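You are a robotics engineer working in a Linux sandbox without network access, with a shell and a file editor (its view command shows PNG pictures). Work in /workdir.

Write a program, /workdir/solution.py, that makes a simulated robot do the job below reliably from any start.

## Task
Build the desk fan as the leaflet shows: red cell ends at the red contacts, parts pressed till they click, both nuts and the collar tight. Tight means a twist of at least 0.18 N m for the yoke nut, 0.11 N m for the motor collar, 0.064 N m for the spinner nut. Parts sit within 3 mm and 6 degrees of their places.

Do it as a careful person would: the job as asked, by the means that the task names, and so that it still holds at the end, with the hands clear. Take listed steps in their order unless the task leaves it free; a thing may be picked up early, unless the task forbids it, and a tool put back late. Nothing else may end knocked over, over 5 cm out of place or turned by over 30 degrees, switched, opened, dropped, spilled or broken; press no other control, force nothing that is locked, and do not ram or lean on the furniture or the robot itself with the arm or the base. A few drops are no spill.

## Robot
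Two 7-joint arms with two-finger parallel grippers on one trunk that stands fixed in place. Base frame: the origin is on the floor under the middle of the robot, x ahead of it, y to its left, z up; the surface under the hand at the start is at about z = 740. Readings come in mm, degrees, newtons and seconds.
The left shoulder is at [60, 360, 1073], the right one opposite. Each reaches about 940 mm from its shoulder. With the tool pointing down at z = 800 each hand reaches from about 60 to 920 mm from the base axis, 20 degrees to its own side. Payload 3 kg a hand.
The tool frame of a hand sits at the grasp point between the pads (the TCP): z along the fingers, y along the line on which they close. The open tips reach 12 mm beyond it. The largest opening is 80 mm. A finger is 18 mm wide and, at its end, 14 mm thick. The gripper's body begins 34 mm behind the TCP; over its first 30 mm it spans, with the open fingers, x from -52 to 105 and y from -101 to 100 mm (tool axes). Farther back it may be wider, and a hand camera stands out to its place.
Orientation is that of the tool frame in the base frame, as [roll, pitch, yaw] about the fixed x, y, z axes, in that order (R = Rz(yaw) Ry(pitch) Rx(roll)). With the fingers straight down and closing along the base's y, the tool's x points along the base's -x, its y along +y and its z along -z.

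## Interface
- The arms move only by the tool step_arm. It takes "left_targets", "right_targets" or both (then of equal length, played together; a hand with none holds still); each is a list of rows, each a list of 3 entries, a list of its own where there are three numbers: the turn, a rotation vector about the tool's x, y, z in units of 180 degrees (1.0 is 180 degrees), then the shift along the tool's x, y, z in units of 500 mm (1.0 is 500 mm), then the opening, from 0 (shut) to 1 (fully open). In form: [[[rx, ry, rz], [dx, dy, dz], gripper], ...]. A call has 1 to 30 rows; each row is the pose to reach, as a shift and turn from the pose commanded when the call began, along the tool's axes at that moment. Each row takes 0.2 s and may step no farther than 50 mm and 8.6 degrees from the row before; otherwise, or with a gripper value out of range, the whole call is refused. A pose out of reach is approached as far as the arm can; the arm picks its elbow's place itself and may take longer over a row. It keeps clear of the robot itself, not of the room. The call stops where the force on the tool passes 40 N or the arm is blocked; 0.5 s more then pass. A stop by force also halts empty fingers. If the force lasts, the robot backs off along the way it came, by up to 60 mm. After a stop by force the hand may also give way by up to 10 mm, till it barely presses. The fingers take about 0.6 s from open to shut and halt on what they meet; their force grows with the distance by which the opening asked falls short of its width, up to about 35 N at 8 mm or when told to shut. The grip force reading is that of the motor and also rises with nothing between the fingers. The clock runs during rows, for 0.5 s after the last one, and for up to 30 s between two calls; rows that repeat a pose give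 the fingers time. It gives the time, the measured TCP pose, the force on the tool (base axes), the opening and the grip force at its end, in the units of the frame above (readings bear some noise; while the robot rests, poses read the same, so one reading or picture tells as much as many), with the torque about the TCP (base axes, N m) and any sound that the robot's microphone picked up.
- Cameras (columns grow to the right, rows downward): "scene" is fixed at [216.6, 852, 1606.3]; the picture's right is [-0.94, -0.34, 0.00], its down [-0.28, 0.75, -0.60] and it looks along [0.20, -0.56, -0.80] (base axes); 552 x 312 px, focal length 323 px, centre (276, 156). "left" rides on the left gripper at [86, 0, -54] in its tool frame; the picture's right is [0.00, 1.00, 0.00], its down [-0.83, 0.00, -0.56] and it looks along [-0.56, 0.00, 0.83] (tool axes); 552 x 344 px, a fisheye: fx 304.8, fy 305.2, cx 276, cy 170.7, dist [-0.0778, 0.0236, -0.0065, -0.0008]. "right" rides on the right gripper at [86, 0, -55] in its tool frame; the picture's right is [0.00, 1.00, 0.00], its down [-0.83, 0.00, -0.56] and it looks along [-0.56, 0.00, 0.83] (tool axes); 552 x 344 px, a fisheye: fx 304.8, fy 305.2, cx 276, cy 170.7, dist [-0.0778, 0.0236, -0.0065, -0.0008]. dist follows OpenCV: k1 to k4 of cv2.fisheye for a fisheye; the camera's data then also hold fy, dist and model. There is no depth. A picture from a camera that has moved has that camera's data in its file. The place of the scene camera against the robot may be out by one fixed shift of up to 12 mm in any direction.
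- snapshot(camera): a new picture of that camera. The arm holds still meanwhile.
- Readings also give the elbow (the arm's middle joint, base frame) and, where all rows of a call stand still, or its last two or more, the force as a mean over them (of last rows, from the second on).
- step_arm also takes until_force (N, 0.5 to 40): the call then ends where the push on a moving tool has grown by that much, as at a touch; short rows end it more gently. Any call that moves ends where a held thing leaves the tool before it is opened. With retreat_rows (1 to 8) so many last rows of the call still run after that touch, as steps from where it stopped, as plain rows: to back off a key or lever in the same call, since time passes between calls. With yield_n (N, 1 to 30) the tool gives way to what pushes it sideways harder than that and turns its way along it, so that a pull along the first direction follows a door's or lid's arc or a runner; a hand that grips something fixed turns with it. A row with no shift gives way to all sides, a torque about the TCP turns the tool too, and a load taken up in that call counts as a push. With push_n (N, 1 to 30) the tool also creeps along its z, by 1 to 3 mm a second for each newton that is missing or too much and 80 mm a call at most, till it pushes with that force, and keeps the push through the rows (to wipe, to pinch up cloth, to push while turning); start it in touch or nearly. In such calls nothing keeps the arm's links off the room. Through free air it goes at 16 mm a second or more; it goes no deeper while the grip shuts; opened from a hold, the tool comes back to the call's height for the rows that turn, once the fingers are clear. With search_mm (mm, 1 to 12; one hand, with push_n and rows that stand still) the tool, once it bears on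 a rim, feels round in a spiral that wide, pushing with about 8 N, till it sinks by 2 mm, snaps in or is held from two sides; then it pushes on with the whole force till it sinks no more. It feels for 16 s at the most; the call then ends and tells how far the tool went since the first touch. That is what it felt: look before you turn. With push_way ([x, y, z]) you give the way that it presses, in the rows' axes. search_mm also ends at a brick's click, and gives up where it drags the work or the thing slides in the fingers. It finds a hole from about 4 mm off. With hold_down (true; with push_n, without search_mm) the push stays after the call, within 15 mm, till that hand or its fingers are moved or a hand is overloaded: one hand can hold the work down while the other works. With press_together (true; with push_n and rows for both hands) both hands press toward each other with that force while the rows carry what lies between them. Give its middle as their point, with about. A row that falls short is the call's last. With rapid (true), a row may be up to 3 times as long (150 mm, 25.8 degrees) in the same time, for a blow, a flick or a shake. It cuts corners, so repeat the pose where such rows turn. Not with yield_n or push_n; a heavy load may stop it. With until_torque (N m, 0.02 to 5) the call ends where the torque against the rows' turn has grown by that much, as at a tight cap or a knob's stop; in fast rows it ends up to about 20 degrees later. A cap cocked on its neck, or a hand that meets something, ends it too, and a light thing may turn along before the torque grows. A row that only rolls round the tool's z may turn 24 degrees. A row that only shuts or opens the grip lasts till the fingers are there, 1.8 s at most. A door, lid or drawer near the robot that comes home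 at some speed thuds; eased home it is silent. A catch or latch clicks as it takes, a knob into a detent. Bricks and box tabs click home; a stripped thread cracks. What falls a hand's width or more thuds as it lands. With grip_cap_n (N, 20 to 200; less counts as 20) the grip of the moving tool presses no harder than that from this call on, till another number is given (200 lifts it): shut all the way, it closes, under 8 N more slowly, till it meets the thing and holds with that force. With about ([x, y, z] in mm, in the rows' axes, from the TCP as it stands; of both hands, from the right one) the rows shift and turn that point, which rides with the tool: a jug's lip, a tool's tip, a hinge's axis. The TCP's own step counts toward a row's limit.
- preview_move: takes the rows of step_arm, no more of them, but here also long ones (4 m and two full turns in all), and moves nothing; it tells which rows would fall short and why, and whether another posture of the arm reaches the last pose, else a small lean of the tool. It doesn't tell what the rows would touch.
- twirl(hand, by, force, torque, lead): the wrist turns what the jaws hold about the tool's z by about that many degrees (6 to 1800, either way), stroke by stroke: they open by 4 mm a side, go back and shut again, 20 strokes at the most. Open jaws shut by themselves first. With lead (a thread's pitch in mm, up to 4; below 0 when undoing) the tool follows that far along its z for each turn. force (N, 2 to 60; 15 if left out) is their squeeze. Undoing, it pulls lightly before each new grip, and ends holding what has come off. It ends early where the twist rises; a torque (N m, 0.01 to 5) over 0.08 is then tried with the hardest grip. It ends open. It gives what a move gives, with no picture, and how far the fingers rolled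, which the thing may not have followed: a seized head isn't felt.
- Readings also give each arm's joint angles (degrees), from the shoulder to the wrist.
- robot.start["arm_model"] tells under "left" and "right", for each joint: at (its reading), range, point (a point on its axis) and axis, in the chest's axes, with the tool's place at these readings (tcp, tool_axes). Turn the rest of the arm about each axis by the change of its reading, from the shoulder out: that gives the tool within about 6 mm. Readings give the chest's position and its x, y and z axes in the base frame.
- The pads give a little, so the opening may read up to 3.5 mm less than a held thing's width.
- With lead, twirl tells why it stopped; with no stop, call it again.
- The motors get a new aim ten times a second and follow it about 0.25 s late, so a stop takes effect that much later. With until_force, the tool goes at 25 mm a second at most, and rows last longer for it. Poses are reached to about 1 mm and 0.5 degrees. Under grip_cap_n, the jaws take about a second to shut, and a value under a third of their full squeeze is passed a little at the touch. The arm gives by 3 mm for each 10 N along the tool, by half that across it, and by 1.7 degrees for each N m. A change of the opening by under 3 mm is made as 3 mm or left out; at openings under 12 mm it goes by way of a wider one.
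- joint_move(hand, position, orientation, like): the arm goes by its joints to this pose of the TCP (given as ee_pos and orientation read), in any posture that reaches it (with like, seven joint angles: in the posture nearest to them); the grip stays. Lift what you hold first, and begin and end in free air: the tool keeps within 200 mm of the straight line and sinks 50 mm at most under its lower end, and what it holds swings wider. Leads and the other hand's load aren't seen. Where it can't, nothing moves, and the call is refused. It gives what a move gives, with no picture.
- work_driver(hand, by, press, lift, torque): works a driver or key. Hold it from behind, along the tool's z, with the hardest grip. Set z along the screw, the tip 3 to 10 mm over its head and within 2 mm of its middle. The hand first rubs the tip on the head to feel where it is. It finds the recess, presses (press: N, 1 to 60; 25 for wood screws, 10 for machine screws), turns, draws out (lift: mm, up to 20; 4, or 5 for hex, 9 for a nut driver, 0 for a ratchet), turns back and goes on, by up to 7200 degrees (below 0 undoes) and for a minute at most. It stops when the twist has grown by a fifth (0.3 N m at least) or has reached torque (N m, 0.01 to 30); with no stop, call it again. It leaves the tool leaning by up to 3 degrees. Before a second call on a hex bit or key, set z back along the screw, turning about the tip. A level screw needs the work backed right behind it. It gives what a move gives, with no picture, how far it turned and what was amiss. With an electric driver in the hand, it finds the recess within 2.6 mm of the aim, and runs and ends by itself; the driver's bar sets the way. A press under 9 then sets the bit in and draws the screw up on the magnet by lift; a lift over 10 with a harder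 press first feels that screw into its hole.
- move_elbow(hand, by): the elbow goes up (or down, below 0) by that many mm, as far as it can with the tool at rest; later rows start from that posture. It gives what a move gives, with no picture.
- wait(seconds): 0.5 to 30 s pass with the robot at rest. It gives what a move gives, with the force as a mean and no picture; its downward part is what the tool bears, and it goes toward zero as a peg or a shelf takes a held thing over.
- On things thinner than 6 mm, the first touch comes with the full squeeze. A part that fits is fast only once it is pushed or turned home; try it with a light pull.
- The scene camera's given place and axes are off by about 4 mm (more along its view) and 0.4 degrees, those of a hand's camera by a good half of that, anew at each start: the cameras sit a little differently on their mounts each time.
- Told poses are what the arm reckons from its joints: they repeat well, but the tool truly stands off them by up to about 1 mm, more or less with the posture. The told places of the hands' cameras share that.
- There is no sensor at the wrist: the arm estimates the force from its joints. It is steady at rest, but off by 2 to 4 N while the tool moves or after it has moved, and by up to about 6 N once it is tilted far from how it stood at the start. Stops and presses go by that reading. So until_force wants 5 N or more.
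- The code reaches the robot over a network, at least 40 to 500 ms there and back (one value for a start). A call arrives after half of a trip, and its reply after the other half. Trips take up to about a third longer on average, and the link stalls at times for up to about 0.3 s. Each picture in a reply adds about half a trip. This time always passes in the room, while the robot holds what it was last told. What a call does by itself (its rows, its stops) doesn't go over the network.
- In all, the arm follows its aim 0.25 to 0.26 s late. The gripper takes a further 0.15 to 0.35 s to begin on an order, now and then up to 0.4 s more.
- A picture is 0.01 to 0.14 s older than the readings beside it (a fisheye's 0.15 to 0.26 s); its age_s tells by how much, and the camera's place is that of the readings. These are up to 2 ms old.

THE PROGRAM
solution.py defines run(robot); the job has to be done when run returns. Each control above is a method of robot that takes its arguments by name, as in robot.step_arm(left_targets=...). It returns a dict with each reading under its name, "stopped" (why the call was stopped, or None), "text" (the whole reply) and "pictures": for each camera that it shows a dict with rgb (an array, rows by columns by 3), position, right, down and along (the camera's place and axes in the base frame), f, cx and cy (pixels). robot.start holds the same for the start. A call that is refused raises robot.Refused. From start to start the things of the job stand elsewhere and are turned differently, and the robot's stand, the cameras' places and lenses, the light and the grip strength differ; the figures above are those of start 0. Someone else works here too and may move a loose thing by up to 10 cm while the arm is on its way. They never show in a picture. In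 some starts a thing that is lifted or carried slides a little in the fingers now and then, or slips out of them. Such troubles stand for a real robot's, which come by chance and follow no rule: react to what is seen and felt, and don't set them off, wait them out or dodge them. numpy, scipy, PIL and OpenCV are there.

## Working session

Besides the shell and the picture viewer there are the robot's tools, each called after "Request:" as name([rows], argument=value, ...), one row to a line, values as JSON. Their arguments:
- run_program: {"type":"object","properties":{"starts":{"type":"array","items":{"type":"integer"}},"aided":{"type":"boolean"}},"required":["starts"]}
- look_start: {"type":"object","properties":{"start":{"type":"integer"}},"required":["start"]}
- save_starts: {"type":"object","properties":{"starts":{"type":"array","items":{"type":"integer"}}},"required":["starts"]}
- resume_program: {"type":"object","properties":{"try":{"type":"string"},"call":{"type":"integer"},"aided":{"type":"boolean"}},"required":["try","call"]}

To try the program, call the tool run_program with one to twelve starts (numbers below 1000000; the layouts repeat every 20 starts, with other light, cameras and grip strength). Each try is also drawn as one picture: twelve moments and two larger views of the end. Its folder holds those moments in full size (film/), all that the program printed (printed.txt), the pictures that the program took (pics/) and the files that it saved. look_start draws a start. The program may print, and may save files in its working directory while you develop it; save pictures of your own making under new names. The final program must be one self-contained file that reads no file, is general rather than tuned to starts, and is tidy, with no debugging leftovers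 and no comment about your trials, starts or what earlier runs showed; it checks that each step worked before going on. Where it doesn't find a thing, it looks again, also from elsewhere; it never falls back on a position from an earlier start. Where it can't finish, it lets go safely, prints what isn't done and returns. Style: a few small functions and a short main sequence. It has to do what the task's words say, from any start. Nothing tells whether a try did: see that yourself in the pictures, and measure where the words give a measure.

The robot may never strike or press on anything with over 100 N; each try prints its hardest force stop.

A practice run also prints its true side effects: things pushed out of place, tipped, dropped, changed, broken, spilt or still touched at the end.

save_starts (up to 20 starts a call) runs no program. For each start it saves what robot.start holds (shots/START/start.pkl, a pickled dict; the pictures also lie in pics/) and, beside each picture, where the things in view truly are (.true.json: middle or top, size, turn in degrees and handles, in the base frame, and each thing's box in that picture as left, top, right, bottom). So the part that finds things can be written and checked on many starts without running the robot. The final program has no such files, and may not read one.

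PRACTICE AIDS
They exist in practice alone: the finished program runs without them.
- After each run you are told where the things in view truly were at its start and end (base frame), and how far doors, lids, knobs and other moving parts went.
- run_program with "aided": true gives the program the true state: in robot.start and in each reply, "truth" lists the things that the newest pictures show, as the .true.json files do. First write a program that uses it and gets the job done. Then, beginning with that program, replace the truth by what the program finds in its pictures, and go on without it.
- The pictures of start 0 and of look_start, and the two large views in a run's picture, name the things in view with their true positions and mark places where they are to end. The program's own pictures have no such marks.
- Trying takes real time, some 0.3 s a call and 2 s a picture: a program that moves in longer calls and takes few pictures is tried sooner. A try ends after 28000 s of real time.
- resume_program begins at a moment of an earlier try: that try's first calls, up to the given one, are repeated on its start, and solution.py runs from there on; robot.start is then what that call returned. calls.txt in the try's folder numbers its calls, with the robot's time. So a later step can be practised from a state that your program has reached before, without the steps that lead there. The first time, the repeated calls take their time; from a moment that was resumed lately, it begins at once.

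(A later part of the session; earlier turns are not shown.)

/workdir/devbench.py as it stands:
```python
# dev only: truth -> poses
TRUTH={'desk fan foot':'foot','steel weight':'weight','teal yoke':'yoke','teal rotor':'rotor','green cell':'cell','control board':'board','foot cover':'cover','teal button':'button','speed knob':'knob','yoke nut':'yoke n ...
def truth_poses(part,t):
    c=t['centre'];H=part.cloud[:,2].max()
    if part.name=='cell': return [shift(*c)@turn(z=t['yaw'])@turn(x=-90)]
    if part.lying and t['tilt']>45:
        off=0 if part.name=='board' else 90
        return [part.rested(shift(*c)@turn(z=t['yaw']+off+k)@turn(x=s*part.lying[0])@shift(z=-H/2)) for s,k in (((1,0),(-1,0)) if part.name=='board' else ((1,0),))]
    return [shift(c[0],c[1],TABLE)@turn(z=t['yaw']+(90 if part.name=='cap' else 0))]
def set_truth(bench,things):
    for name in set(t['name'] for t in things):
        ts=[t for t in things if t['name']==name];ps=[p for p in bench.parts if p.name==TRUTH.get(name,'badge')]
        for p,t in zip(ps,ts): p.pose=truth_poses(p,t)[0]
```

```bash
cd /workdir; wc -l src/*.py *.py; cat mk.sh
```

```text
    85 src/a_geom.py
    78 src/b_kin.py
    69 src/c_hand.py
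   223 src/d_see.py
    93 src/e_parts.py
   168 src/f_bench.py
    82 src/g_work.py
    37 ba.py
    56 dev.py
    13 devbench.py
    15 devdata.py
    69 devrun.py
    82 lib0.py
    28 m1.py
    23 m2.py
    24 m3.py
    18 show.py
   932 solution.py
    45 t1.py
    51 t2.py
    10 tools.py
    38 tplan.py
  2239 total
#!/bin/bash
# mk.sh main.py [state.pkl]
cd /workdir; cat src/[a-y]_*.py devbench.py devrun.py $1 > solution.py
if [ -n "$2" ]; then echo "STATE='$(base64 -w0 $2)'" >> solution.py; else echo "STATE=None" >> solution.py; fi
python3 -m py_compile solution.py
```

```bash
cd /workdir; cat src/a_geom.py src/b_kin.py src/c_hand.py
```

```text
from collections import namedtuple
from itertools import islice

import numpy as np
import cv2
from scipy import ndimage
from scipy.spatial import cKDTree
from scipy.spatial.transform import Rotation

TABLE = 740.4
HIGH = 1050.0
UP = np.array([0.0, 0.0, 1.0])


class Trouble(Exception):
    """A step did not work as it should."""


# ---------------------------------------------------------------- poses (4 x 4, mm and degrees)

def shift(x=0.0, y=0.0, z=0.0):
    pose = np.eye(4)
    pose[:3, 3] = x, y, z
    return pose


def turn(x=0.0, y=0.0, z=0.0):
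    """The turn about the given rotation vector."""
    pose = np.eye(4)
    pose[:3, :3] = cv2.Rodrigues(np.radians([float(x), float(y), float(z)]))[0]
    return pose


def inv(pose):
    back = np.eye(4)
    back[:3, :3] = pose[:3, :3].T
    back[:3, 3] = -pose[:3, :3].T @ pose[:3, 3]
    return back


def apply(pose, points):
    return np.asarray(points, float) @ pose[:3, :3].T + pose[:3, 3]


def rotvec(pose):
    return Rotation.from_matrix(pose[:3, :3]).as_rotvec(degrees=True)


def heading(pose):
    return np.degrees(np.arctan2(pose[1, 0], pose[0, 0]))


def lean(pose):
    """How far the z axis of a pose is from upright."""
    return np.degrees(np.arccos(np.clip(pose[2, 2], -1, 1)))


def wrap(angle, period=360.0):
    return (angle + period / 2) % period - period / 2


def raised(pose, by):
    return shift(z=by) @ pose


def apart(a, b):
    return float(np.linalg.norm(a[:3, 3] - b[:3, 3]))


DOWN = np.diag([-1.0, 1.0, -1.0, 1.0])


def swing_and_twist(tool):
    """Splits a tool pose into its tilt from straight down and its yaw."""
    axis = np.cross(-UP, tool[:3, 2])
    size = np.linalg.norm(axis)
    swing = axis / max(size, 1e-9) * np.degrees(np.arctan2(size, -tool[2, 2]))
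    return swing, heading(turn(*-swing) @ tool @ DOWN)


def between(start, goal, step=45.0):
    """Poses on the straight way to the goal."""
    change = rotvec(inv(start) @ goal)
    count = int(np.ceil(max(apart(start, goal) / step, np.linalg.norm(change) / 8, 1)))
    return [shift(*(goal[:3, 3] - start[:3, 3]) * s) @ start @ turn(*change * s) for s in np.arange(1, count + 1) / count]

# ---------------------------------------------------------------- the arms

class Chain:
    """The joints of one arm, to know beforehand what it can reach."""

    def __init__(self, model, chest):
        self.at, self.range = np.array(model["at"]), np.array(model["range"])
        self.points = np.array(model["point"]) + chest
        self.axes = np.array(model["axis"]) / np.linalg.norm(model["axis"], axis=1, keepdims=True)
        self.cross = np.array([np.cross(np.eye(3), axis) for axis in self.axes])
        self.tool = shift(*(np.array(model["tcp"]) + chest))
        self.tool[:3, :3] = Rotation.from_matrix(np.array(model["tool_axes"]).T).as_matrix()
        self.shoulder = self.points[0]
        self.sense = np.sign(self.axes[0, 2])

    def forward(self, joints):
        """The tool's pose, and a point on each joint's axis with that axis."""
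        angles = np.radians(joints - self.at)[:, None, None]
        turns = np.eye(3) + np.sin(angles) * self.cross + (1 - np.cos(angles)) * self.cross @ self.cross
        pose, points, axes = np.eye(4), np.empty((7, 3)), np.empty((7, 3))
        for k, (rotation, point) in enumerate(zip(turns, self.points)):
            points[k], axes[k] = pose[:3, :3] @ point + pose[:3, 3], pose[:3, :3] @ self.axes[k]
            pose[:3, :3] = pose[:3, :3] @ rotation
            pose[:3, 3] = points[k] - pose[:3, :3] @ point
        return pose @ self.tool, points, axes

    def solve(self, goal, joints, rounds=25):
        """The posture near the given one that reaches the goal well inside the joints' limits, or None."""
        for _ in range(rounds):
            pose, points, axes = self.forward(joints)
            miss = np.r_[(goal[:3, 3] - pose[:3, 3]) / 300, cv2.Rodrigues(goal[:3, :3] @ pose[:3, :3].T)[0].ravel()]
            if np.abs(miss).max() < 3e-3:
                return joints
            jacobian = np.vstack([np.cross(axes, pose[:3, 3] - points).T / 300, axes.T])
            change = jacobian.T @ np.linalg.solve(jacobian @ jacobian.T + 1e-3 * np.eye(6), miss)
            joints = joints + np.degrees(change) * min(1, 0.5 / np.abs(change).max())
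            joints = np.clip(joints, self.range[:, 0] + 2, self.range[:, 1] - 2)
        return None

    def track(self, poses, joints):
        for pose in poses:
            joints = None if joints is None else self.solve(pose, joints, 8)
        return joints

    def bearing(self, pose):
        offset = pose[:2, 3] - self.shoulder[:2]
        return np.degrees(np.arctan2(offset[1], offset[0]))

    def arc(self, start, goal, long_way):
        """Tool poses that lead round the shoulder to the goal, the wrist rolling the short or the long way."""
        def polar(pose):
            local = turn(z=-self.bearing(pose)) @ shift(*-self.shoulder) @ pose
            swing, yaw = swing_and_twist(local)
            return np.r_[self.bearing(pose), local[:3, 3], swing, yaw]

        def pose_at(p):
            return shift(*self.shoulder) @ turn(z=p[0]) @ shift(*p[1:4]) @ turn(*p[4:7]) @ turn(z=p[7]) @ DOWN

        first, change = polar(start), polar(goal) - polar(start)
        change[7] = wrap(change[7]) - long_way * np.copysign(360.0, wrap(change[7]))
        samples = [pose_at(first + s * change) for s in np.linspace(0, 1, 9)]
        count = int(8 * max(max(apart(a, b) / 46, np.linalg.norm(rotvec(inv(a) @ b)) / 8.2) for a, b in zip(samples, samples[1:]))) + 1
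        return [pose_at(first + change * (k + 1) / count) for k in range(count)]

    def posture(self, goal):
        """The elbow-up posture for a tool pose, or None."""
        bearing = self.bearing(goal)
        roll = wrap(self.sense * (bearing - swing_and_twist(goal)[1]) - self.range[6].mean()) + self.range[6].mean()
        far = np.clip((np.linalg.norm(goal[:2, 3] - self.shoulder[:2]) - 400) / 400, -0.5, 1)
        return self.solve(goal, np.array([self.sense * bearing, 10 + 45 * far, 0, 145 - 85 * far, 0, 30 + 40 * far, roll]))

    def slack(self, joints):
        """How many degrees a posture keeps from the nearest limit, a stretched elbow being one."""
        if joints is None:
            return -1.0
        return min((joints - self.range[:, 0]).min(), (self.range[:, 1] - joints).min(), (joints[3] - 40) / 2)


class Hand:
    """One arm with its gripper and camera. All goals are tool poses in the base frame."""

    def __init__(self, robot, side):
        self.robot, self.side = robot, side
        self.chain = Chain(robot.start["arm_model"][side], np.array(robot.start["chest position"]))
        self.mount_error, self.held, self.hold = np.eye(4), None, None
        self.read(robot.start)
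        self.aim = self.pose
        self.opening = 80.0 if self.width > 78 else 0.0

    def read(self, reply):
        self.reply = reply
        value = lambda name: np.array(reply[f"{self.side}_{name}"], float)
        self.pose = shift(*value("ee_pos"))
        self.pose[:3, :3] = Rotation.from_euler("xyz", value("orientation"), degrees=True).as_matrix()
        self.joints, self.width = value("joint angles"), float(value("gripper_width"))
        self.force, self.torque = value("ft_force"), value("torque")
        return reply

    def play(self, poses, opening=None, **options):
        """Runs through the poses, one a row, and tells whether it came to their end."""
        self.opening = self.opening if opening is None else float(np.clip(opening, 0, 80))
        for first in range(0, len(poses), 30):
            steps = [inv(self.aim) @ pose for pose in poses[first:first + 30]]
            rows = [[(rotvec(s) / 180).tolist(), (s[:3, 3] / 500).tolist(), self.opening / 80] for s in steps]
            if self.read(self.robot.step_arm(**{f"{self.side}_targets": rows}, **options))["stopped"]:
                self.aim = self.pose
                return False
            self.aim = self.pose if "push_n" in options else self.aim @ steps[-1]
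        return True

    def go(self, goal, rest=0, **options):
        return self.play(between(self.aim, goal) + [goal] * rest, **options)

    def grip(self, opening):
        self.play([self.aim], opening)

    def approach(self, goal, by=7.0):
        """Comes down on the goal gently, and on the last bit makes up for what the arm lags behind its aim."""
        if not self.go(raised(goal, by), until_force=9):
            return False
        lag = inv(self.pose) @ self.aim
        return self.go(goal @ lag, until_force=9)

    def route(self, goal, height):
        """Poses that lead up to a height, round to the goal and down, if the arm can follow them."""
        start, over = (raised(pose, height - pose[2, 3]) for pose in (self.aim, goal))
        for long_way in (False, True):
            legs = between(self.aim, start), self.chain.arc(start, over, long_way), between(over, goal)
            if self.chain.track(sum(legs, []), self.joints) is not None:
                return legs
        return None

    def swing(self, goal):
        """Goes by the joints, high over the table, into the elbow-up posture above the goal."""
        over = raised(goal, max(0, HIGH - goal[2, 3]))
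        joints = self.chain.posture(over)
        if joints is None:
            raise Trouble("a pose is out of reach")
        self.go(raised(self.aim, max(0, HIGH - self.aim[2, 3])))
        angles = Rotation.from_matrix(over[:3, :3]).as_euler("xyz", degrees=True)
        self.read(self.robot.joint_move(hand=self.side, position=over[:3, 3].tolist(), orientation=angles.tolist(), like=joints.tolist()))
        self.aim = over

    def look(self):
        picture = self.robot.snapshot(camera=self.side)["pictures"][self.side]
        return View(dict(picture, tool=self.pose, width=self.width), self.mount_error)
```

```bash
cd /workdir; cat src/d_see.py
```

```text
# ---------------------------------------------------------------- pictures and shapes

class View:
    """A picture of a hand's fisheye camera."""

    def __init__(self, picture, mount_error):
        self.rgb = picture["rgb"].astype(np.float32)
        self.smooth = cv2.GaussianBlur(self.rgb, (0, 0), 0.7)
        self.told = shift(*picture["position"])
        self.told[:3, :3] = Rotation.from_matrix(np.array([picture[k] for k in ("right", "down", "along")]).T).as_matrix()
        self.pose = self.told @ mount_error
        self.focal, self.centre = np.array([picture["f"], picture["fy"]]), np.array([picture["cx"], picture["cy"]]) - 0.5
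        self.dist = picture["dist"]
        self.tool, self.width = picture["tool"], picture["width"]

    @property
    def eye(self):
        return self.pose[:3, 3]

    def project(self, points):
        local = (points - self.eye) @ self.pose[:3, :3]
        off_axis = np.hypot(local[..., 0], local[..., 1]) + 1e-9
        angle = np.minimum(np.arctan2(off_axis, local[..., 2]), 1.3)
        bent = angle * np.polyval([*self.dist[::-1], 1], angle ** 2)
        return self.centre + self.focal * local[..., :2] * (bent / off_axis)[..., None]

    def sees(self, points, margin=4):
        """Which points lie in the picture and not behind the fingers."""
        u, v = np.moveaxis(self.project(points), -1, 0)
        inside = (np.abs(u - 275.5) < 276 - margin) & (np.abs(v - 171.5) < 172 - margin) & (np.hypot(u - 276, v - 171) < 305)
        local, eye = apply(inv(self.tool), points), apply(inv(self.tool), self.eye)
        for solid in fingers(self.width):
            inside &= ~solid.hides(local, eye)
        return inside

    def colours(self, pixels):
        flat = pixels.reshape(-1, 2).astype(np.float32)
        grid = np.pad(flat, ((0, -len(flat) % 1000), (0, 0))).reshape(-1, 1000, 2)
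        found = cv2.remap(self.smooth, grid, None, cv2.INTER_LINEAR, borderMode=cv2.BORDER_REPLICATE)
        return found.reshape(-1, 3)[:len(flat)].reshape(*pixels.shape[:-1], 3)


def spaced(low, high, step):
    return np.linspace(low, high, int(np.ceil((high - low) / step)) + 1)


def slab(start, way, low, high):
    """Where along rays a coordinate enters and leaves an interval."""
    way = np.where(np.abs(way) < 1e-9, 1e-9, way)
    a, b = (low - start) / way, (high - start) / way
    return np.minimum(a, b), np.maximum(a, b)


class Round:
    """A cylinder or tube along z. Its edges to look for: t(op), b(ottom), s(ides), i(nner top)."""

    def __init__(self, radius, bottom, top, edges="tbs", bore=0.0, at=(0.0, 0.0)):
        self.radius, self.bottom, self.top, self.edges, self.bore = radius, bottom, top, edges, bore
        self.at = np.array([*at, 0.0])

    def outline(self, eye):
        lines = []
        for mark, radius, z in (("t", self.radius, self.top), ("b", self.radius, self.bottom), ("i", self.bore, self.top)):
            if mark in self.edges:
                a = np.linspace(0, 2 * np.pi, int(np.clip(radius * 4, 12, 140)), endpoint=False)
                ring = np.c_[np.cos(a), np.sin(a), 0 * a]
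                lines.append((self.at + radius * ring + z * UP, np.cross(UP, ring)))
        if "s" in self.edges:
            x, y, _ = eye - self.at
            z = np.linspace(self.bottom, self.top, int((self.top - self.bottom) / 1.5) + 3)[1:-1, None]
            for side in (-1, 1) if np.hypot(x, y) > self.radius else ():
                a = np.arctan2(y, x) + side * np.arccos(self.radius / np.hypot(x, y))
                lines.append((self.at + self.radius * np.array([np.cos(a), np.sin(a), 0]) + z * UP, UP + 0 * z))
        return lines

    def hides(self, points, eye):
        start, way = points - self.at, eye - points

        def within(radius):
            a, b = (way[..., :2] ** 2).sum(-1) + 1e-9, (start[..., :2] * way[..., :2]).sum(-1)
            half = np.sqrt(np.maximum(b * b - a * ((start[..., :2] ** 2).sum(-1) - radius ** 2), 0))
            return (-b - half) / a, (-b + half) / a

        (enter, leave), (near, far) = slab(start[..., 2], way[..., 2], self.bottom + 0.1, self.top - 0.1), within(self.radius - 0.1)
        enter, leave = np.maximum(np.maximum(enter, near), 0), np.minimum(np.minimum(leave, far), 1)
        near, far = within(self.bore + 0.1 if self.bore else 0)
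        return (enter < leave) & ~((near <= enter) & (leave <= far))

    def distance(self, points):
        out = np.linalg.norm((points - self.at)[:, :2], axis=1)
        radial = np.maximum(out - self.radius, self.bore - out if self.bore else -np.inf)
        return np.maximum(radial, np.maximum(self.bottom - points[:, 2], points[:, 2] - self.top))

    def surface(self, step):
        rings = [(r, z) for r in spaced(self.bore, self.radius, step) for z in spaced(self.bottom, self.top, step)
                 if r in (self.bore, self.radius) or z in (self.bottom, self.top)]
        return self.at + [(r * np.cos(a), r * np.sin(a), z) for r, z in rings for a in spaced(0, 2 * np.pi, step / max(r, 1.5 * step))]


class Block:
    """A box. Its edges to look for: those along x, y and z; with t, those of the top alone."""

    def __init__(self, x, y, z, edges="xyz"):
        self.low, self.high = np.sort([x, y, z]).T.astype(float)
        self.edges = edges

    def outline(self, eye):
        lines = []
        for axis in (k for k in range(3) if "xyz"[k] in self.edges):
            count = int(np.clip((self.high - self.low)[axis] / 1.5, 1, 30)) + 2
            for corner in range(4):
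                points = np.tile(np.where(np.roll([0, corner & 1, corner >> 1], axis), self.high, self.low), (count - 2, 1))
                points[:, axis] = np.linspace(self.low[axis], self.high[axis], count)[1:-1]
                if "t" not in self.edges or axis == 2 or points[0, 2] == self.high[2]:
                    lines.append((points, np.eye(3)[axis] + 0 * points))
        return lines

    def hides(self, points, eye):
        enter, leave = slab(points, eye - points, self.low + 0.1, self.high - 0.1)
        return np.maximum(enter.max(-1), 0) < np.minimum(leave.min(-1), 1)

    def distance(self, points):
        return np.maximum(self.low - points, points - self.high).max(1)

    def surface(self, step):
        grid = np.stack(np.meshgrid(*(spaced(a, b, step) for a, b in zip(self.low, self.high))), -1).reshape(-1, 3)
        return grid[self.distance(grid) > -1e-6]


def fingers(width):
    """What the fingers hide from the camera, in the tool frame."""
    inner = width / 2
    return [Block(x, side * np.array(y), z) for side in (-1, 1) for x, y, z in (
        ((-10, 10), (inner - 0.5, inner + 16), (-12, 13)), ((-12, 12), (inner + 3, inner + 30), (-40, -9)))]


def finger_edges(width):
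    """The clear edges on the camera's side of the fingers, in the tool frame."""
    lines = ((8.1, -3.5), (8.1, 7.0)), ((12.95, -3.5), (12.95, 7.0)), ((9.3, 8.65), (11.8, 8.65))
    points, tangents = [], []
    for side in (-1, 1):
        for line in lines:
            a, b = (np.array([10.85, side * (width / 2 + y), z]) for y, z in line)
            points.append(np.linspace(a, b, 16))
            tangents.append(np.tile((b - a) / np.linalg.norm(b - a), (16, 1)))
    return np.vstack(points), np.vstack(tangents)


def visible_edges(shape, pose, view, others=()):
    """Points on a shape's edges that the view shows, and their directions, in the shape's frame."""
    eye = apply(inv(pose), view.eye)
    points, tangents = (np.vstack(column) for column in zip(*[line for solid in shape for line in solid.outline(eye)]))
    seen = view.sees(apply(pose, points))
    for solids, place in ((shape, pose), *others):
        local, eye = apply(inv(place) @ pose, points), apply(inv(place), view.eye)
        for solid in solids:
            seen &= ~solid.hides(local, eye)
    return points[seen], tangents[seen]


def across(view, points, tangents):
    """The pixels of edge points, and the unit steps along and across their edges."""
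    pixels = view.project(points)
    along = view.project(points + 0.1 * tangents) - pixels
    along /= np.linalg.norm(along, axis=-1, keepdims=True) + 1e-9
    return pixels, along, along[..., ::-1] * [1, -1]


def find_edges(view, points, tangents, reach):
    """For each edge point, how many pixels aside the picture has an edge, and how clear that one is."""
    pixels, along, normal = across(view, points, tangents)
    steps = np.arange(-reach - 1.5, reach + 1.6, 0.5)
    profile = sum(view.colours((pixels + k * along)[:, None] + steps[:, None] * normal[:, None]) for k in (-1, 0, 1)) / 3
    slope = np.linalg.norm(profile[:, 4:] - profile[:, :-4], axis=2) / 2
    peaks = np.where((slope[:, 1:-1] >= slope[:, :-2]) & (slope[:, 1:-1] > slope[:, 2:]), slope[:, 1:-1], 0)
    best = np.argmax(np.sqrt(peaks) * np.exp(-0.5 * (steps[3:-3] / reach) ** 2), axis=1)
    left, top, right = (slope[np.arange(len(best)), best + k] for k in range(3))
    offset = steps[best + 3] + 0.25 * (left - right) / np.minimum(left - 2 * top + right, -1e-6)
    clear = np.clip((peaks.max(1) > 0) * (top - 1.5) / 8, 0, 1)
    return np.clip(offset, -reach - 1, reach + 1), clear, normal


def edge_equations(view, pose, points, tangents, reach, pivot):
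    """A row for each edge point: its pixels' change with the pivot's six motions and the camera's six,
    then the change that the picture asks for, then its weight."""
    points = apply(pose, points)
    offset, clear, normal = find_edges(view, points, tangents @ pose[:3, :3].T, reach)
    pull = np.stack([((view.project(points + e) - view.project(points - e)) * normal).sum(1) for e in np.eye(3) / 2], 1)
    moved, seen_from = (np.c_[pull @ frame[:3, :3], np.radians(np.cross(points - frame[:3, 3], pull)) @ frame[:3, :3]]
                        for frame in (pivot, view.pose))
    return np.c_[moved, -seen_from, offset, clear]


def fit(items, views, freedom, others=(), pivot=None, reaches=(6, 4, 3, 2, 2), mount_freedom=0.0):
    """Moves shapes, given with their poses, as one body onto the edges in the views.

    freedom: how far it may be off along and about the pivot's axes. With mount_freedom, the camera's place
    on the hand is found as well. Returns the motion and the share of the edges that are there."""
    pivot = shift(*items[0][1][:3, 3]) if pivot is None else pivot
    spread = np.maximum(np.r_[freedom, np.broadcast_to(mount_freedom, 6)], 1e-3)
    motion, total, share = np.eye(4), np.zeros(12), 0.0
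    edges = [(view, pose, *visible_edges(shape, pose, view, [*items[:k], *items[k + 1:], *others]))
             for view in views for k, (shape, pose) in enumerate(items)]
    for reach in reaches:
        table = [edge_equations(view, motion @ pose, points, tangents, reach, motion @ pivot)
                 for view, pose, points, tangents in edges if len(points)]
        for view in views if np.any(mount_freedom) else ():
            table.append(edge_equations(view, view.tool, *finger_edges(view.width), reach, pivot) * (np.arange(14) >= 6))
        if not table:
            break
        table = np.vstack(table)
        rows, offsets, weights, step = table[:, :12], table[:, 12], table[:, 13], np.zeros(12)
        for scale in (reach, reach / 2, reach / 4, reach / 4):
            trust = weights / (1 + ((offsets - rows @ step) / scale) ** 2) ** 2
            step = np.linalg.solve(rows.T @ (rows * trust[:, None]) + np.diag(spread ** -2.0),
                                   rows.T @ (trust * offsets) - total / spread ** 2)
        total += step
        share = np.mean((np.abs(offsets - rows @ step) < 1.0) * np.minimum(1, 3 * weights))
        motion = motion @ pivot @ shift(*step[:3]) @ turn(*step[3:6]) @ inv(pivot)
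        for view in views if np.any(mount_freedom) else ():
            view.pose = view.pose @ shift(*step[6:9]) @ turn(*step[9:])
    return motion, share
```

```bash
cd /workdir; cat src/e_parts.py src/f_bench.py
```

```text
# ---------------------------------------------------------------- the parts (mm, z = 0 where they stand)

ANY_YAW, ALONG_Y, ALONG_X = tuple(range(0, 360, 15)), (0, 180), (90, 270)
SIDES = (-1, 1)


class Part:
    """A part, and what the leaflet says about it.

    onto, seat: the part that takes it, and its pose in that part's frame. entry: how far above its seat it
    begins to engage. grips: point, width and tool yaws. spins: the turns about z that make no difference."""

    def __init__(self, name, shape, onto=None, seat=np.eye(4), entry=0.0, grips=(), spins=ANY_YAW, press=0.0, twist=0.0, lying=None, short=0.0):
        self.name, self.shape, self.onto, self.seat, self.entry = name, shape, onto, seat, entry
        self.grips, self.spins, self.press, self.twist = grips, spins, press, twist
        self.lying, self.short = lying, short
        self.cloud = np.vstack([solid.surface(3.5) for solid in shape])
        self.pose, self.mounted = None, False

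    @property
    def item(self):
        return self.shape, self.pose

    @property
    def home(self):
        return self.onto.pose @ self.seat

    def lies(self, pose):
        return self.lying is not None and lean(pose) > 45

    def rested(self, pose):
        """The same pose, but just touching the table."""
        return raised(pose, TABLE - apply(pose, self.cloud)[:, 2].min())


def make_parts():
    """The foot, then the other parts in the leaflet's order."""
    foot = Part("foot", [
        Round(68.1, 3.9, 10.8, "tb", 62.4), Round(65, 10.8, 13.8, "i", 62.4), Round(64, 0, 4.2, ""),
        Round(8.85, 4.2, 37), Round(3.9, 37, 58, "s"),
        *(Block((29 * s, 41.1 * s), (y - 0.7, y + 0.7), (4.2, 18.7)) for s in SIDES for y in (38.2, -30.3))], spins=(0,))
    board = Part("board", [
        Block((-27, 27), (-7.9, 7.9), (0, 1.6)), *(Block((13.1 * s, 24.9 * s), (-5.9, 5.9), (1.6, 11.7)) for s in SIDES),
        Round(1.2, 11.7, 27.2, "s", at=(-19, 0)), Round(2.4, 11.7, 26.5, "ts", at=(19, 0))],
        foot, shift(0, -44.2, 8.7), 6, [((0, 0, 18.5), 50, ALONG_X)], (0,), press=15, lying=(101, 13))
    cells = [Part("cell", [Round(9.2, -32.4, 21.5), Round(9.2, 21.5, 32.4)],
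                  foot, shift(35 * s, 4, 13.4) @ turn(x=-90), 7, [((0, -13, 0), 65, ALONG_Y)], (0,), press=15, short=6) for s in SIDES]
    weight = Part("weight", [Round(18.4, 0, 19.8, "tbsi", 9.7)], foot, shift(z=4.2), 54, [((0, 0, 24), 36.8, ANY_YAW)])
    cover = Part("cover", [
        Round(68.2, 0, 15.3, "tb"), Block((-13.3, 13.3), (-13.3, 13.3), (15.3, 28.4)), Round(9.8, 15.3, 28.41, "t"),
        *(Round(4.1, 14, 15.31, "t", at=(19.1 * s, -44.3)) for s in SIDES)],
        foot, shift(z=10.8), 34, [((0, 0, 30), 26.6, ALONG_X + ALONG_Y)], (0,), press=20)
    button = Part("button", [Round(6.5, 0, 10, "ts")], board, shift(-19, 0, 20), 8, [((0, 0, 14), 13, ANY_YAW)], press=12)
    knob = Part("knob", [Round(10.4, 0, 12.5, "ts")], board, shift(19, 0, 19), 8, [((0, 0, 15), 21, ANY_YAW)], press=12)
    yoke = Part("yoke", [solid for s in SIDES for solid in (
        Block((-21.2, 21.2), (14.2 * s, 21.2 * s), (0, 11.2)), Block((14.2 * s, 21.2 * s), (-14.2, 14.2), (0, 11.2), "y"),
        Block((21.2 * s, 78 * s), (-12.2, 12.2), (0, 11.2), "x"), Block((78 * s, 86 * s), (-12.1, 12.1), (0, 73.5)),
        *(Block((78 * s, 86 * s), (5.45 * t, 12.1 * t), (73.5, 96.5)) for t in SIDES))],
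        cover, shift(z=15.3), 14, [((82 * s, 0, 68), 24.2, ALONG_Y) for s in SIDES], (0, 180))
    nut = Part("yoke nut", [Round(19.7, 0, 17.8, "tb")], cover, shift(z=28.4), 16, [((0, 0, 18), 40, ANY_YAW)], twist=0.18)
    drum = Part("drum", [
        Round(70.1, 14.8, 69, "tbi", 67.7), Round(20.6, 0, 21.5, "ti", 16.65), Round(62, 0, 10, ""),
        *(Block((70.1 * s, 86.3 * s), (-5.2, 5.2), (38.8, 49.2)) for s in SIDES)],
        yoke, shift(z=34.7), 24, [((0, 69 * s, 62), 2.5, ALONG_Y) for s in SIDES], (0, 180))
    caps = [Part("cap", [Block((-15.4, 15.4), (-7.2, 7.2), (0, 14)), Block((-14.9, 14.9), (-6.7, 6.7), (14, 22.3))],
                 yoke, shift(82 * s, 0, 84) @ turn(z=90), 14, [((0, 0, 18), 31, ALONG_X)], (0, 180), press=20, lying=(90, 16)) for s in SIDES]
    motor = Part("motor", [Round(16, 0, 28), Round(16.01, 9.3, 21.3, "tb"), Round(7, 28, 34, "ts"), Round(2.4, 34, 65, "s")],
                 drum, shift(z=3), 19, [((0, 0, 34), 32, ANY_YAW)], lying=(90, 18))
    collar = Part("collar", [Round(25.1, 0, 21, "tbi", 9.2)], drum, shift(z=13), 9, [((0, 0, 25), 51, ANY_YAW)], twist=0.11)
    rotor = Part("rotor", [Round(16.65, 0, 24, "ti", 3.1), Round(60, 2, 15, "", 16.65)],
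                 motor, shift(z=34), 31, [((0, 0, 29), 33.3, ANY_YAW)])
    spinner = Part("spinner nut", [Round(11, 0, 12, "ts")], motor, shift(z=58), 7, [((0, 0, 14.5), 23, ANY_YAW)], twist=0.064)
    guard = Part("guard", [Round(68, 0, 12.4, "ti", 62.6), Round(62.6, 0, 12, ""), Round(20.8, 12, 23.4, "ti", 13.3)],
                 drum, shift(z=63), 6, [((0, 0, 27), 41.6, ANY_YAW)], press=20)
    badge = Part("badge", [Round(12.6, 0, 8.5, "ts"), Round(11, 8.5, 10, "t")], guard, shift(z=18), 6, [((0, 0, 17.5), 25, ANY_YAW)], press=15)
    return [foot, board, *cells, weight, cover, button, knob, yoke, nut, drum, *caps, motor, collar, rotor, spinner, guard, badge]


CAMERA, GAZE = np.array([86.0, 0.0, -54.5]), np.array([-0.563, 0.0, 0.827])
HAND_BODY = [Block((-20, 20), (-102, 102), (-100, -34.5), ""), Block((-46, 46), (-46, 46), (-170, -100), ""),
             Block((-55, -27), (-20, 20), (-100, -43.5), ""), Block((20, 100), (-20, 20), (-102, -66), ""),
             Block((72, 99), (-20, 20), (-66, -47), ""), Block((72, 109), (-20, 20), (-85, -56), "")]


def finger_shape(opening):
    inner = opening / 2
    return [Block((-x, x), (s * inner, s * (inner + y)), z, "") for s in SIDES for x, y, z in (
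        (9, 14.5, (2, 12)), (10, 19, (-10, 2)), (11, 27, (-35, -10)))]


WIDE_HAND = HAND_BODY + [Block((-9, 9), (-60, 60), (-35, 12), "")]


# ---------------------------------------------------------------- what is where, and what the hands can do

Move = namedtuple("Move", "hand pick width place result home")
TILTS = (0, 15, -15, 30, -30, 45)


class Bench:
    """The table as far as it is known."""

    def __init__(self, robot):
        self.left, self.right = Hand(robot, "left"), Hand(robot, "right")
        self.parts = make_parts()
        self.foot = self.parts[0]
        self.foot.mounted = True
        self.fixtures = []
        self.parked = set()

    def things(self, but=()):
        held = (self.left.held, self.right.held)
        return [part for part in self.parts + self.fixtures if part.pose is not None and part not in (*but, *held)]

    def cloud(self, but=()):
        return np.vstack([np.zeros((1, 3))] + [apply(part.pose, part.cloud) for part in self.things(but)])

    def assembly(self):
        return [part for part in self.parts if part.mounted]

    def travel(self, hand, goal, opening=None):
        """Takes a hand to the goal, no higher than needed. The other one gets out of the way first."""
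        other = self.right if hand is self.left else self.left
        if other not in self.parked:
            self.parked |= {hand, other}
            self.travel(other, shift(400, 540 if other is self.left else -540, 1100) @ DOWN)
            self.parked = {other}
        if apart(hand.aim, hand.pose) > 2.5:
            hand.aim = hand.pose
        legs = None if abs(hand.joints[2]) > 55 else self.free_route(hand, goal)
        if legs is None:
            hand.swing(goal)
            legs = [between(hand.aim, goal)]
        if not hand.play(sum(legs, []) + [goal] * 2, opening):
            raise Trouble(hand.reply["stopped"])

    def free_route(self, hand, goal):
        cloud, floor = self.cloud(), max(hand.aim[2, 3], goal[2, 3])
        if apart(hand.aim, goal) > 80:
            hanging = max((tool[2, 3] - apply(tool @ hand.hold, hand.held.cloud)[:, 2].min()
                           for tool in (hand.aim, goal) if hand.held), default=0)
            floor = max(floor, TABLE + 60 + max(15, hanging))
        for height in np.arange(floor, 1200, 30):
            legs = hand.route(goal, height)
            if legs and all(room(WIDE_HAND, tool, cloud) > 18 and (not hand.held or room(hand.held.shape, tool @ hand.hold, cloud) > 18)
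                            for tool in legs[1]):
                return legs
        return None

    # ---- planning

    def can_stand(self, hand, tool, opening, cloud):
        """Whether a hand can come down to a tool pose without touching anything."""
        if table_room(tool, HAND_BODY) < 2.5 or table_room(tool, WIDE_HAND) < 1.0:
            return False
        joints = hand.chain.posture(tool)
        if hand.chain.slack(joints) < 5 or hand.chain.slack(hand.chain.solve(raised(tool, 70), joints)) < 3:
            return False
        return arm_room(hand.chain, joints, cloud) > 10 and comes_down(tool, opening, cloud)

    def moves(self, hand, part, pose, goals, home=False):
        """The ways for a hand to take a part from a pose to one of the goals (cost, pose), the handiest first."""
        others = self.cloud([part])
        around = np.vstack([others, apply(pose, part.cloud)])
        picks = list(grips(part, pose))
        costs = np.add.outer([cost + awkward(hand, tool) for cost, tool, _ in picks], [cost for cost, _ in goals])
        can_pick, failed = {}, set()
        for k, n in zip(*np.unravel_index(np.argsort(costs, axis=None, kind="stable"), costs.shape)):
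            (_, pick, width), goal = picks[k], goals[n][1]
            if k not in can_pick:
                can_pick[k] = self.can_stand(hand, pick, width + 2 * GAP, around)
            if can_pick[k]:
                place = goal @ inv(pose) @ pick
                place = place if home else raised(place, np.clip(1.2 - table_room(place, WIDE_HAND), 0, 3))
                key = (np.round(place, 2) + 0.0).tobytes()
                if key not in failed and self.can_stand(hand, place, width + 4, others):
                    yield Move(hand, pick, width, place, goal, home)
                failed.add(key)

    def free_spots(self, part, near, count=8):
        """Bare places on the table that the left hand reaches well."""
        grid = np.array([(x, y) for x in range(330, 700, 30) for y in range(-240, 620, 30)], float)
        out = np.linalg.norm(grid - self.left.chain.shoulder[:2], axis=1)
        cloud, radius = self.cloud([part]), np.linalg.norm(part.cloud[:, :2], axis=1).max()
        gap = cKDTree(cloud[:, :2]).query(grid)[0] - radius
        cost = np.linalg.norm(grid - near[:2, 3], axis=1) / 3 + np.abs(out - 560) / 2 - 2 * np.minimum(gap, 70)
        spots = []
        for k in np.argsort(cost):
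            if gap[k] > 22 and 400 < out[k] < 740 and all(np.linalg.norm(grid[k] - spot) > 65 for spot in spots):
                spots.append(grid[k])
        return spots[:count]

    def plan(self, part, pose, detours):
        """The first of the moves that bring a part home, with so many stops on the table."""
        lies = part.lies(pose)
        if not detours:
            homes = [(0, raised(part.home, part.short) @ turn(z=spin)) for spin in part.spins]
            return None if lies else next(self.moves(self.left, part, pose, homes, home=True), None)
        attitude = turn(z=-heading(pose)) @ shift(*-pose[:3, 3]) @ pose
        rests = [(0, attitude)]
        if lies and detours == 1:
            rests = [(20 * rest, turn(x=np.sign(attitude[2, 1]) * rest)) for rest in (6, 12, 18, 24)]
        rests = [(cost, part.rested(rest)) for cost, rest in rests]
        goals = [(cost + 15 * rank + abs(yaw) / 10, shift(*spot) @ turn(z=heading(pose) + yaw) @ rest)
                 for rank, spot in enumerate(self.free_spots(part, pose)) for yaw in range(-180, 180, 30) for cost, rest in rests]
        for hand in (self.left, self.right):
            for move in islice(self.moves(hand, part, pose, goals), 12):
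                after = move.result if len(rests) == 1 else shift(*move.result[:2, 3], TABLE) @ turn(z=heading(move.result))
                if self.plan(part, after, detours - 1):
                    return move._replace(result=after)
        return None


GAP = 5.0


def grips(part, pose):
    """Cost, tool pose and width of each way to grip a part."""
    choices = [((0, 0, part.lying[1]), part.grips[0][1], ALONG_X)] if part.lies(pose) else part.grips
    for tilt in TILTS:
        for point, width, yaws in choices:
            for yaw in yaws:
                tool = shift(*apply(pose, point)) @ turn(z=heading(pose) + yaw) @ turn(y=tilt) @ DOWN
                corner = 12 * np.cos(np.radians(tilt)) + 9 * abs(np.sin(np.radians(tilt)))
                yield 3 * abs(tilt), raised(tool, max(corner - 12, TABLE + 1.5 + corner - tool[2, 3])), width


def awkward(hand, tool):
    """How far a tool's yaw is from the middle of the wrist's range."""
    return abs(wrap(hand.chain.sense * (hand.chain.bearing(tool) - heading(tool @ DOWN)) - hand.chain.range[6].mean())) / 10


def room(shape, pose, cloud):
    """How far a shape keeps from a cloud of points."""
    local = apply(inv(pose), cloud[(np.abs(cloud - pose[:3, 3]).max(1) < 180) & (cloud[:, 2] > pose[2, 3] - 80)])
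    return min(solid.distance(local).min(initial=100.0) for solid in shape)


def comes_down(tool, opening, cloud):
    """Whether a hand on its way straight down to a pose misses all points of a cloud."""
    body = cloud[(np.abs(cloud[:, :2] - tool[:2, 3]).max(1) < 190) & (cloud[:, 2] > TABLE + table_room(tool, HAND_BODY) - 3)]
    tips = cloud[(np.abs(cloud[:, :2] - tool[:2, 3]).max(1) < 45 + opening / 2) & (cloud[:, 2] > tool[2, 3] - 18)]
    for points, boxes, margin in ((tips, finger_shape(opening), 0.6), (body, HAND_BODY, 2.0)):
        for box in boxes:
            enter, leave = slab(apply(inv(tool), points), -tool[2, :3], box.low - margin, box.high + margin)
            if np.any(np.maximum(enter.max(1), 0) < leave.min(1)):
                return False
    return True


def table_room(tool, boxes):
    return tool[2, 3] - TABLE + (np.array([(box.low, box.high) for box in boxes]) * tool[2, :3]).min(1).sum(1).min()


def arm_room(chain, joints, cloud):
    """How far the wrist and the forearm keep from the table and from a cloud of points."""
    tool, points, _ = chain.forward(joints)
    spine = np.vstack([np.linspace(points[3], points[5], 7), apply(tool, (0, 0, -195))])
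    return min(spine[:, 2].min() - TABLE, cKDTree(spine).query(cloud[::8])[0].min(initial=200.0)) - 70
```

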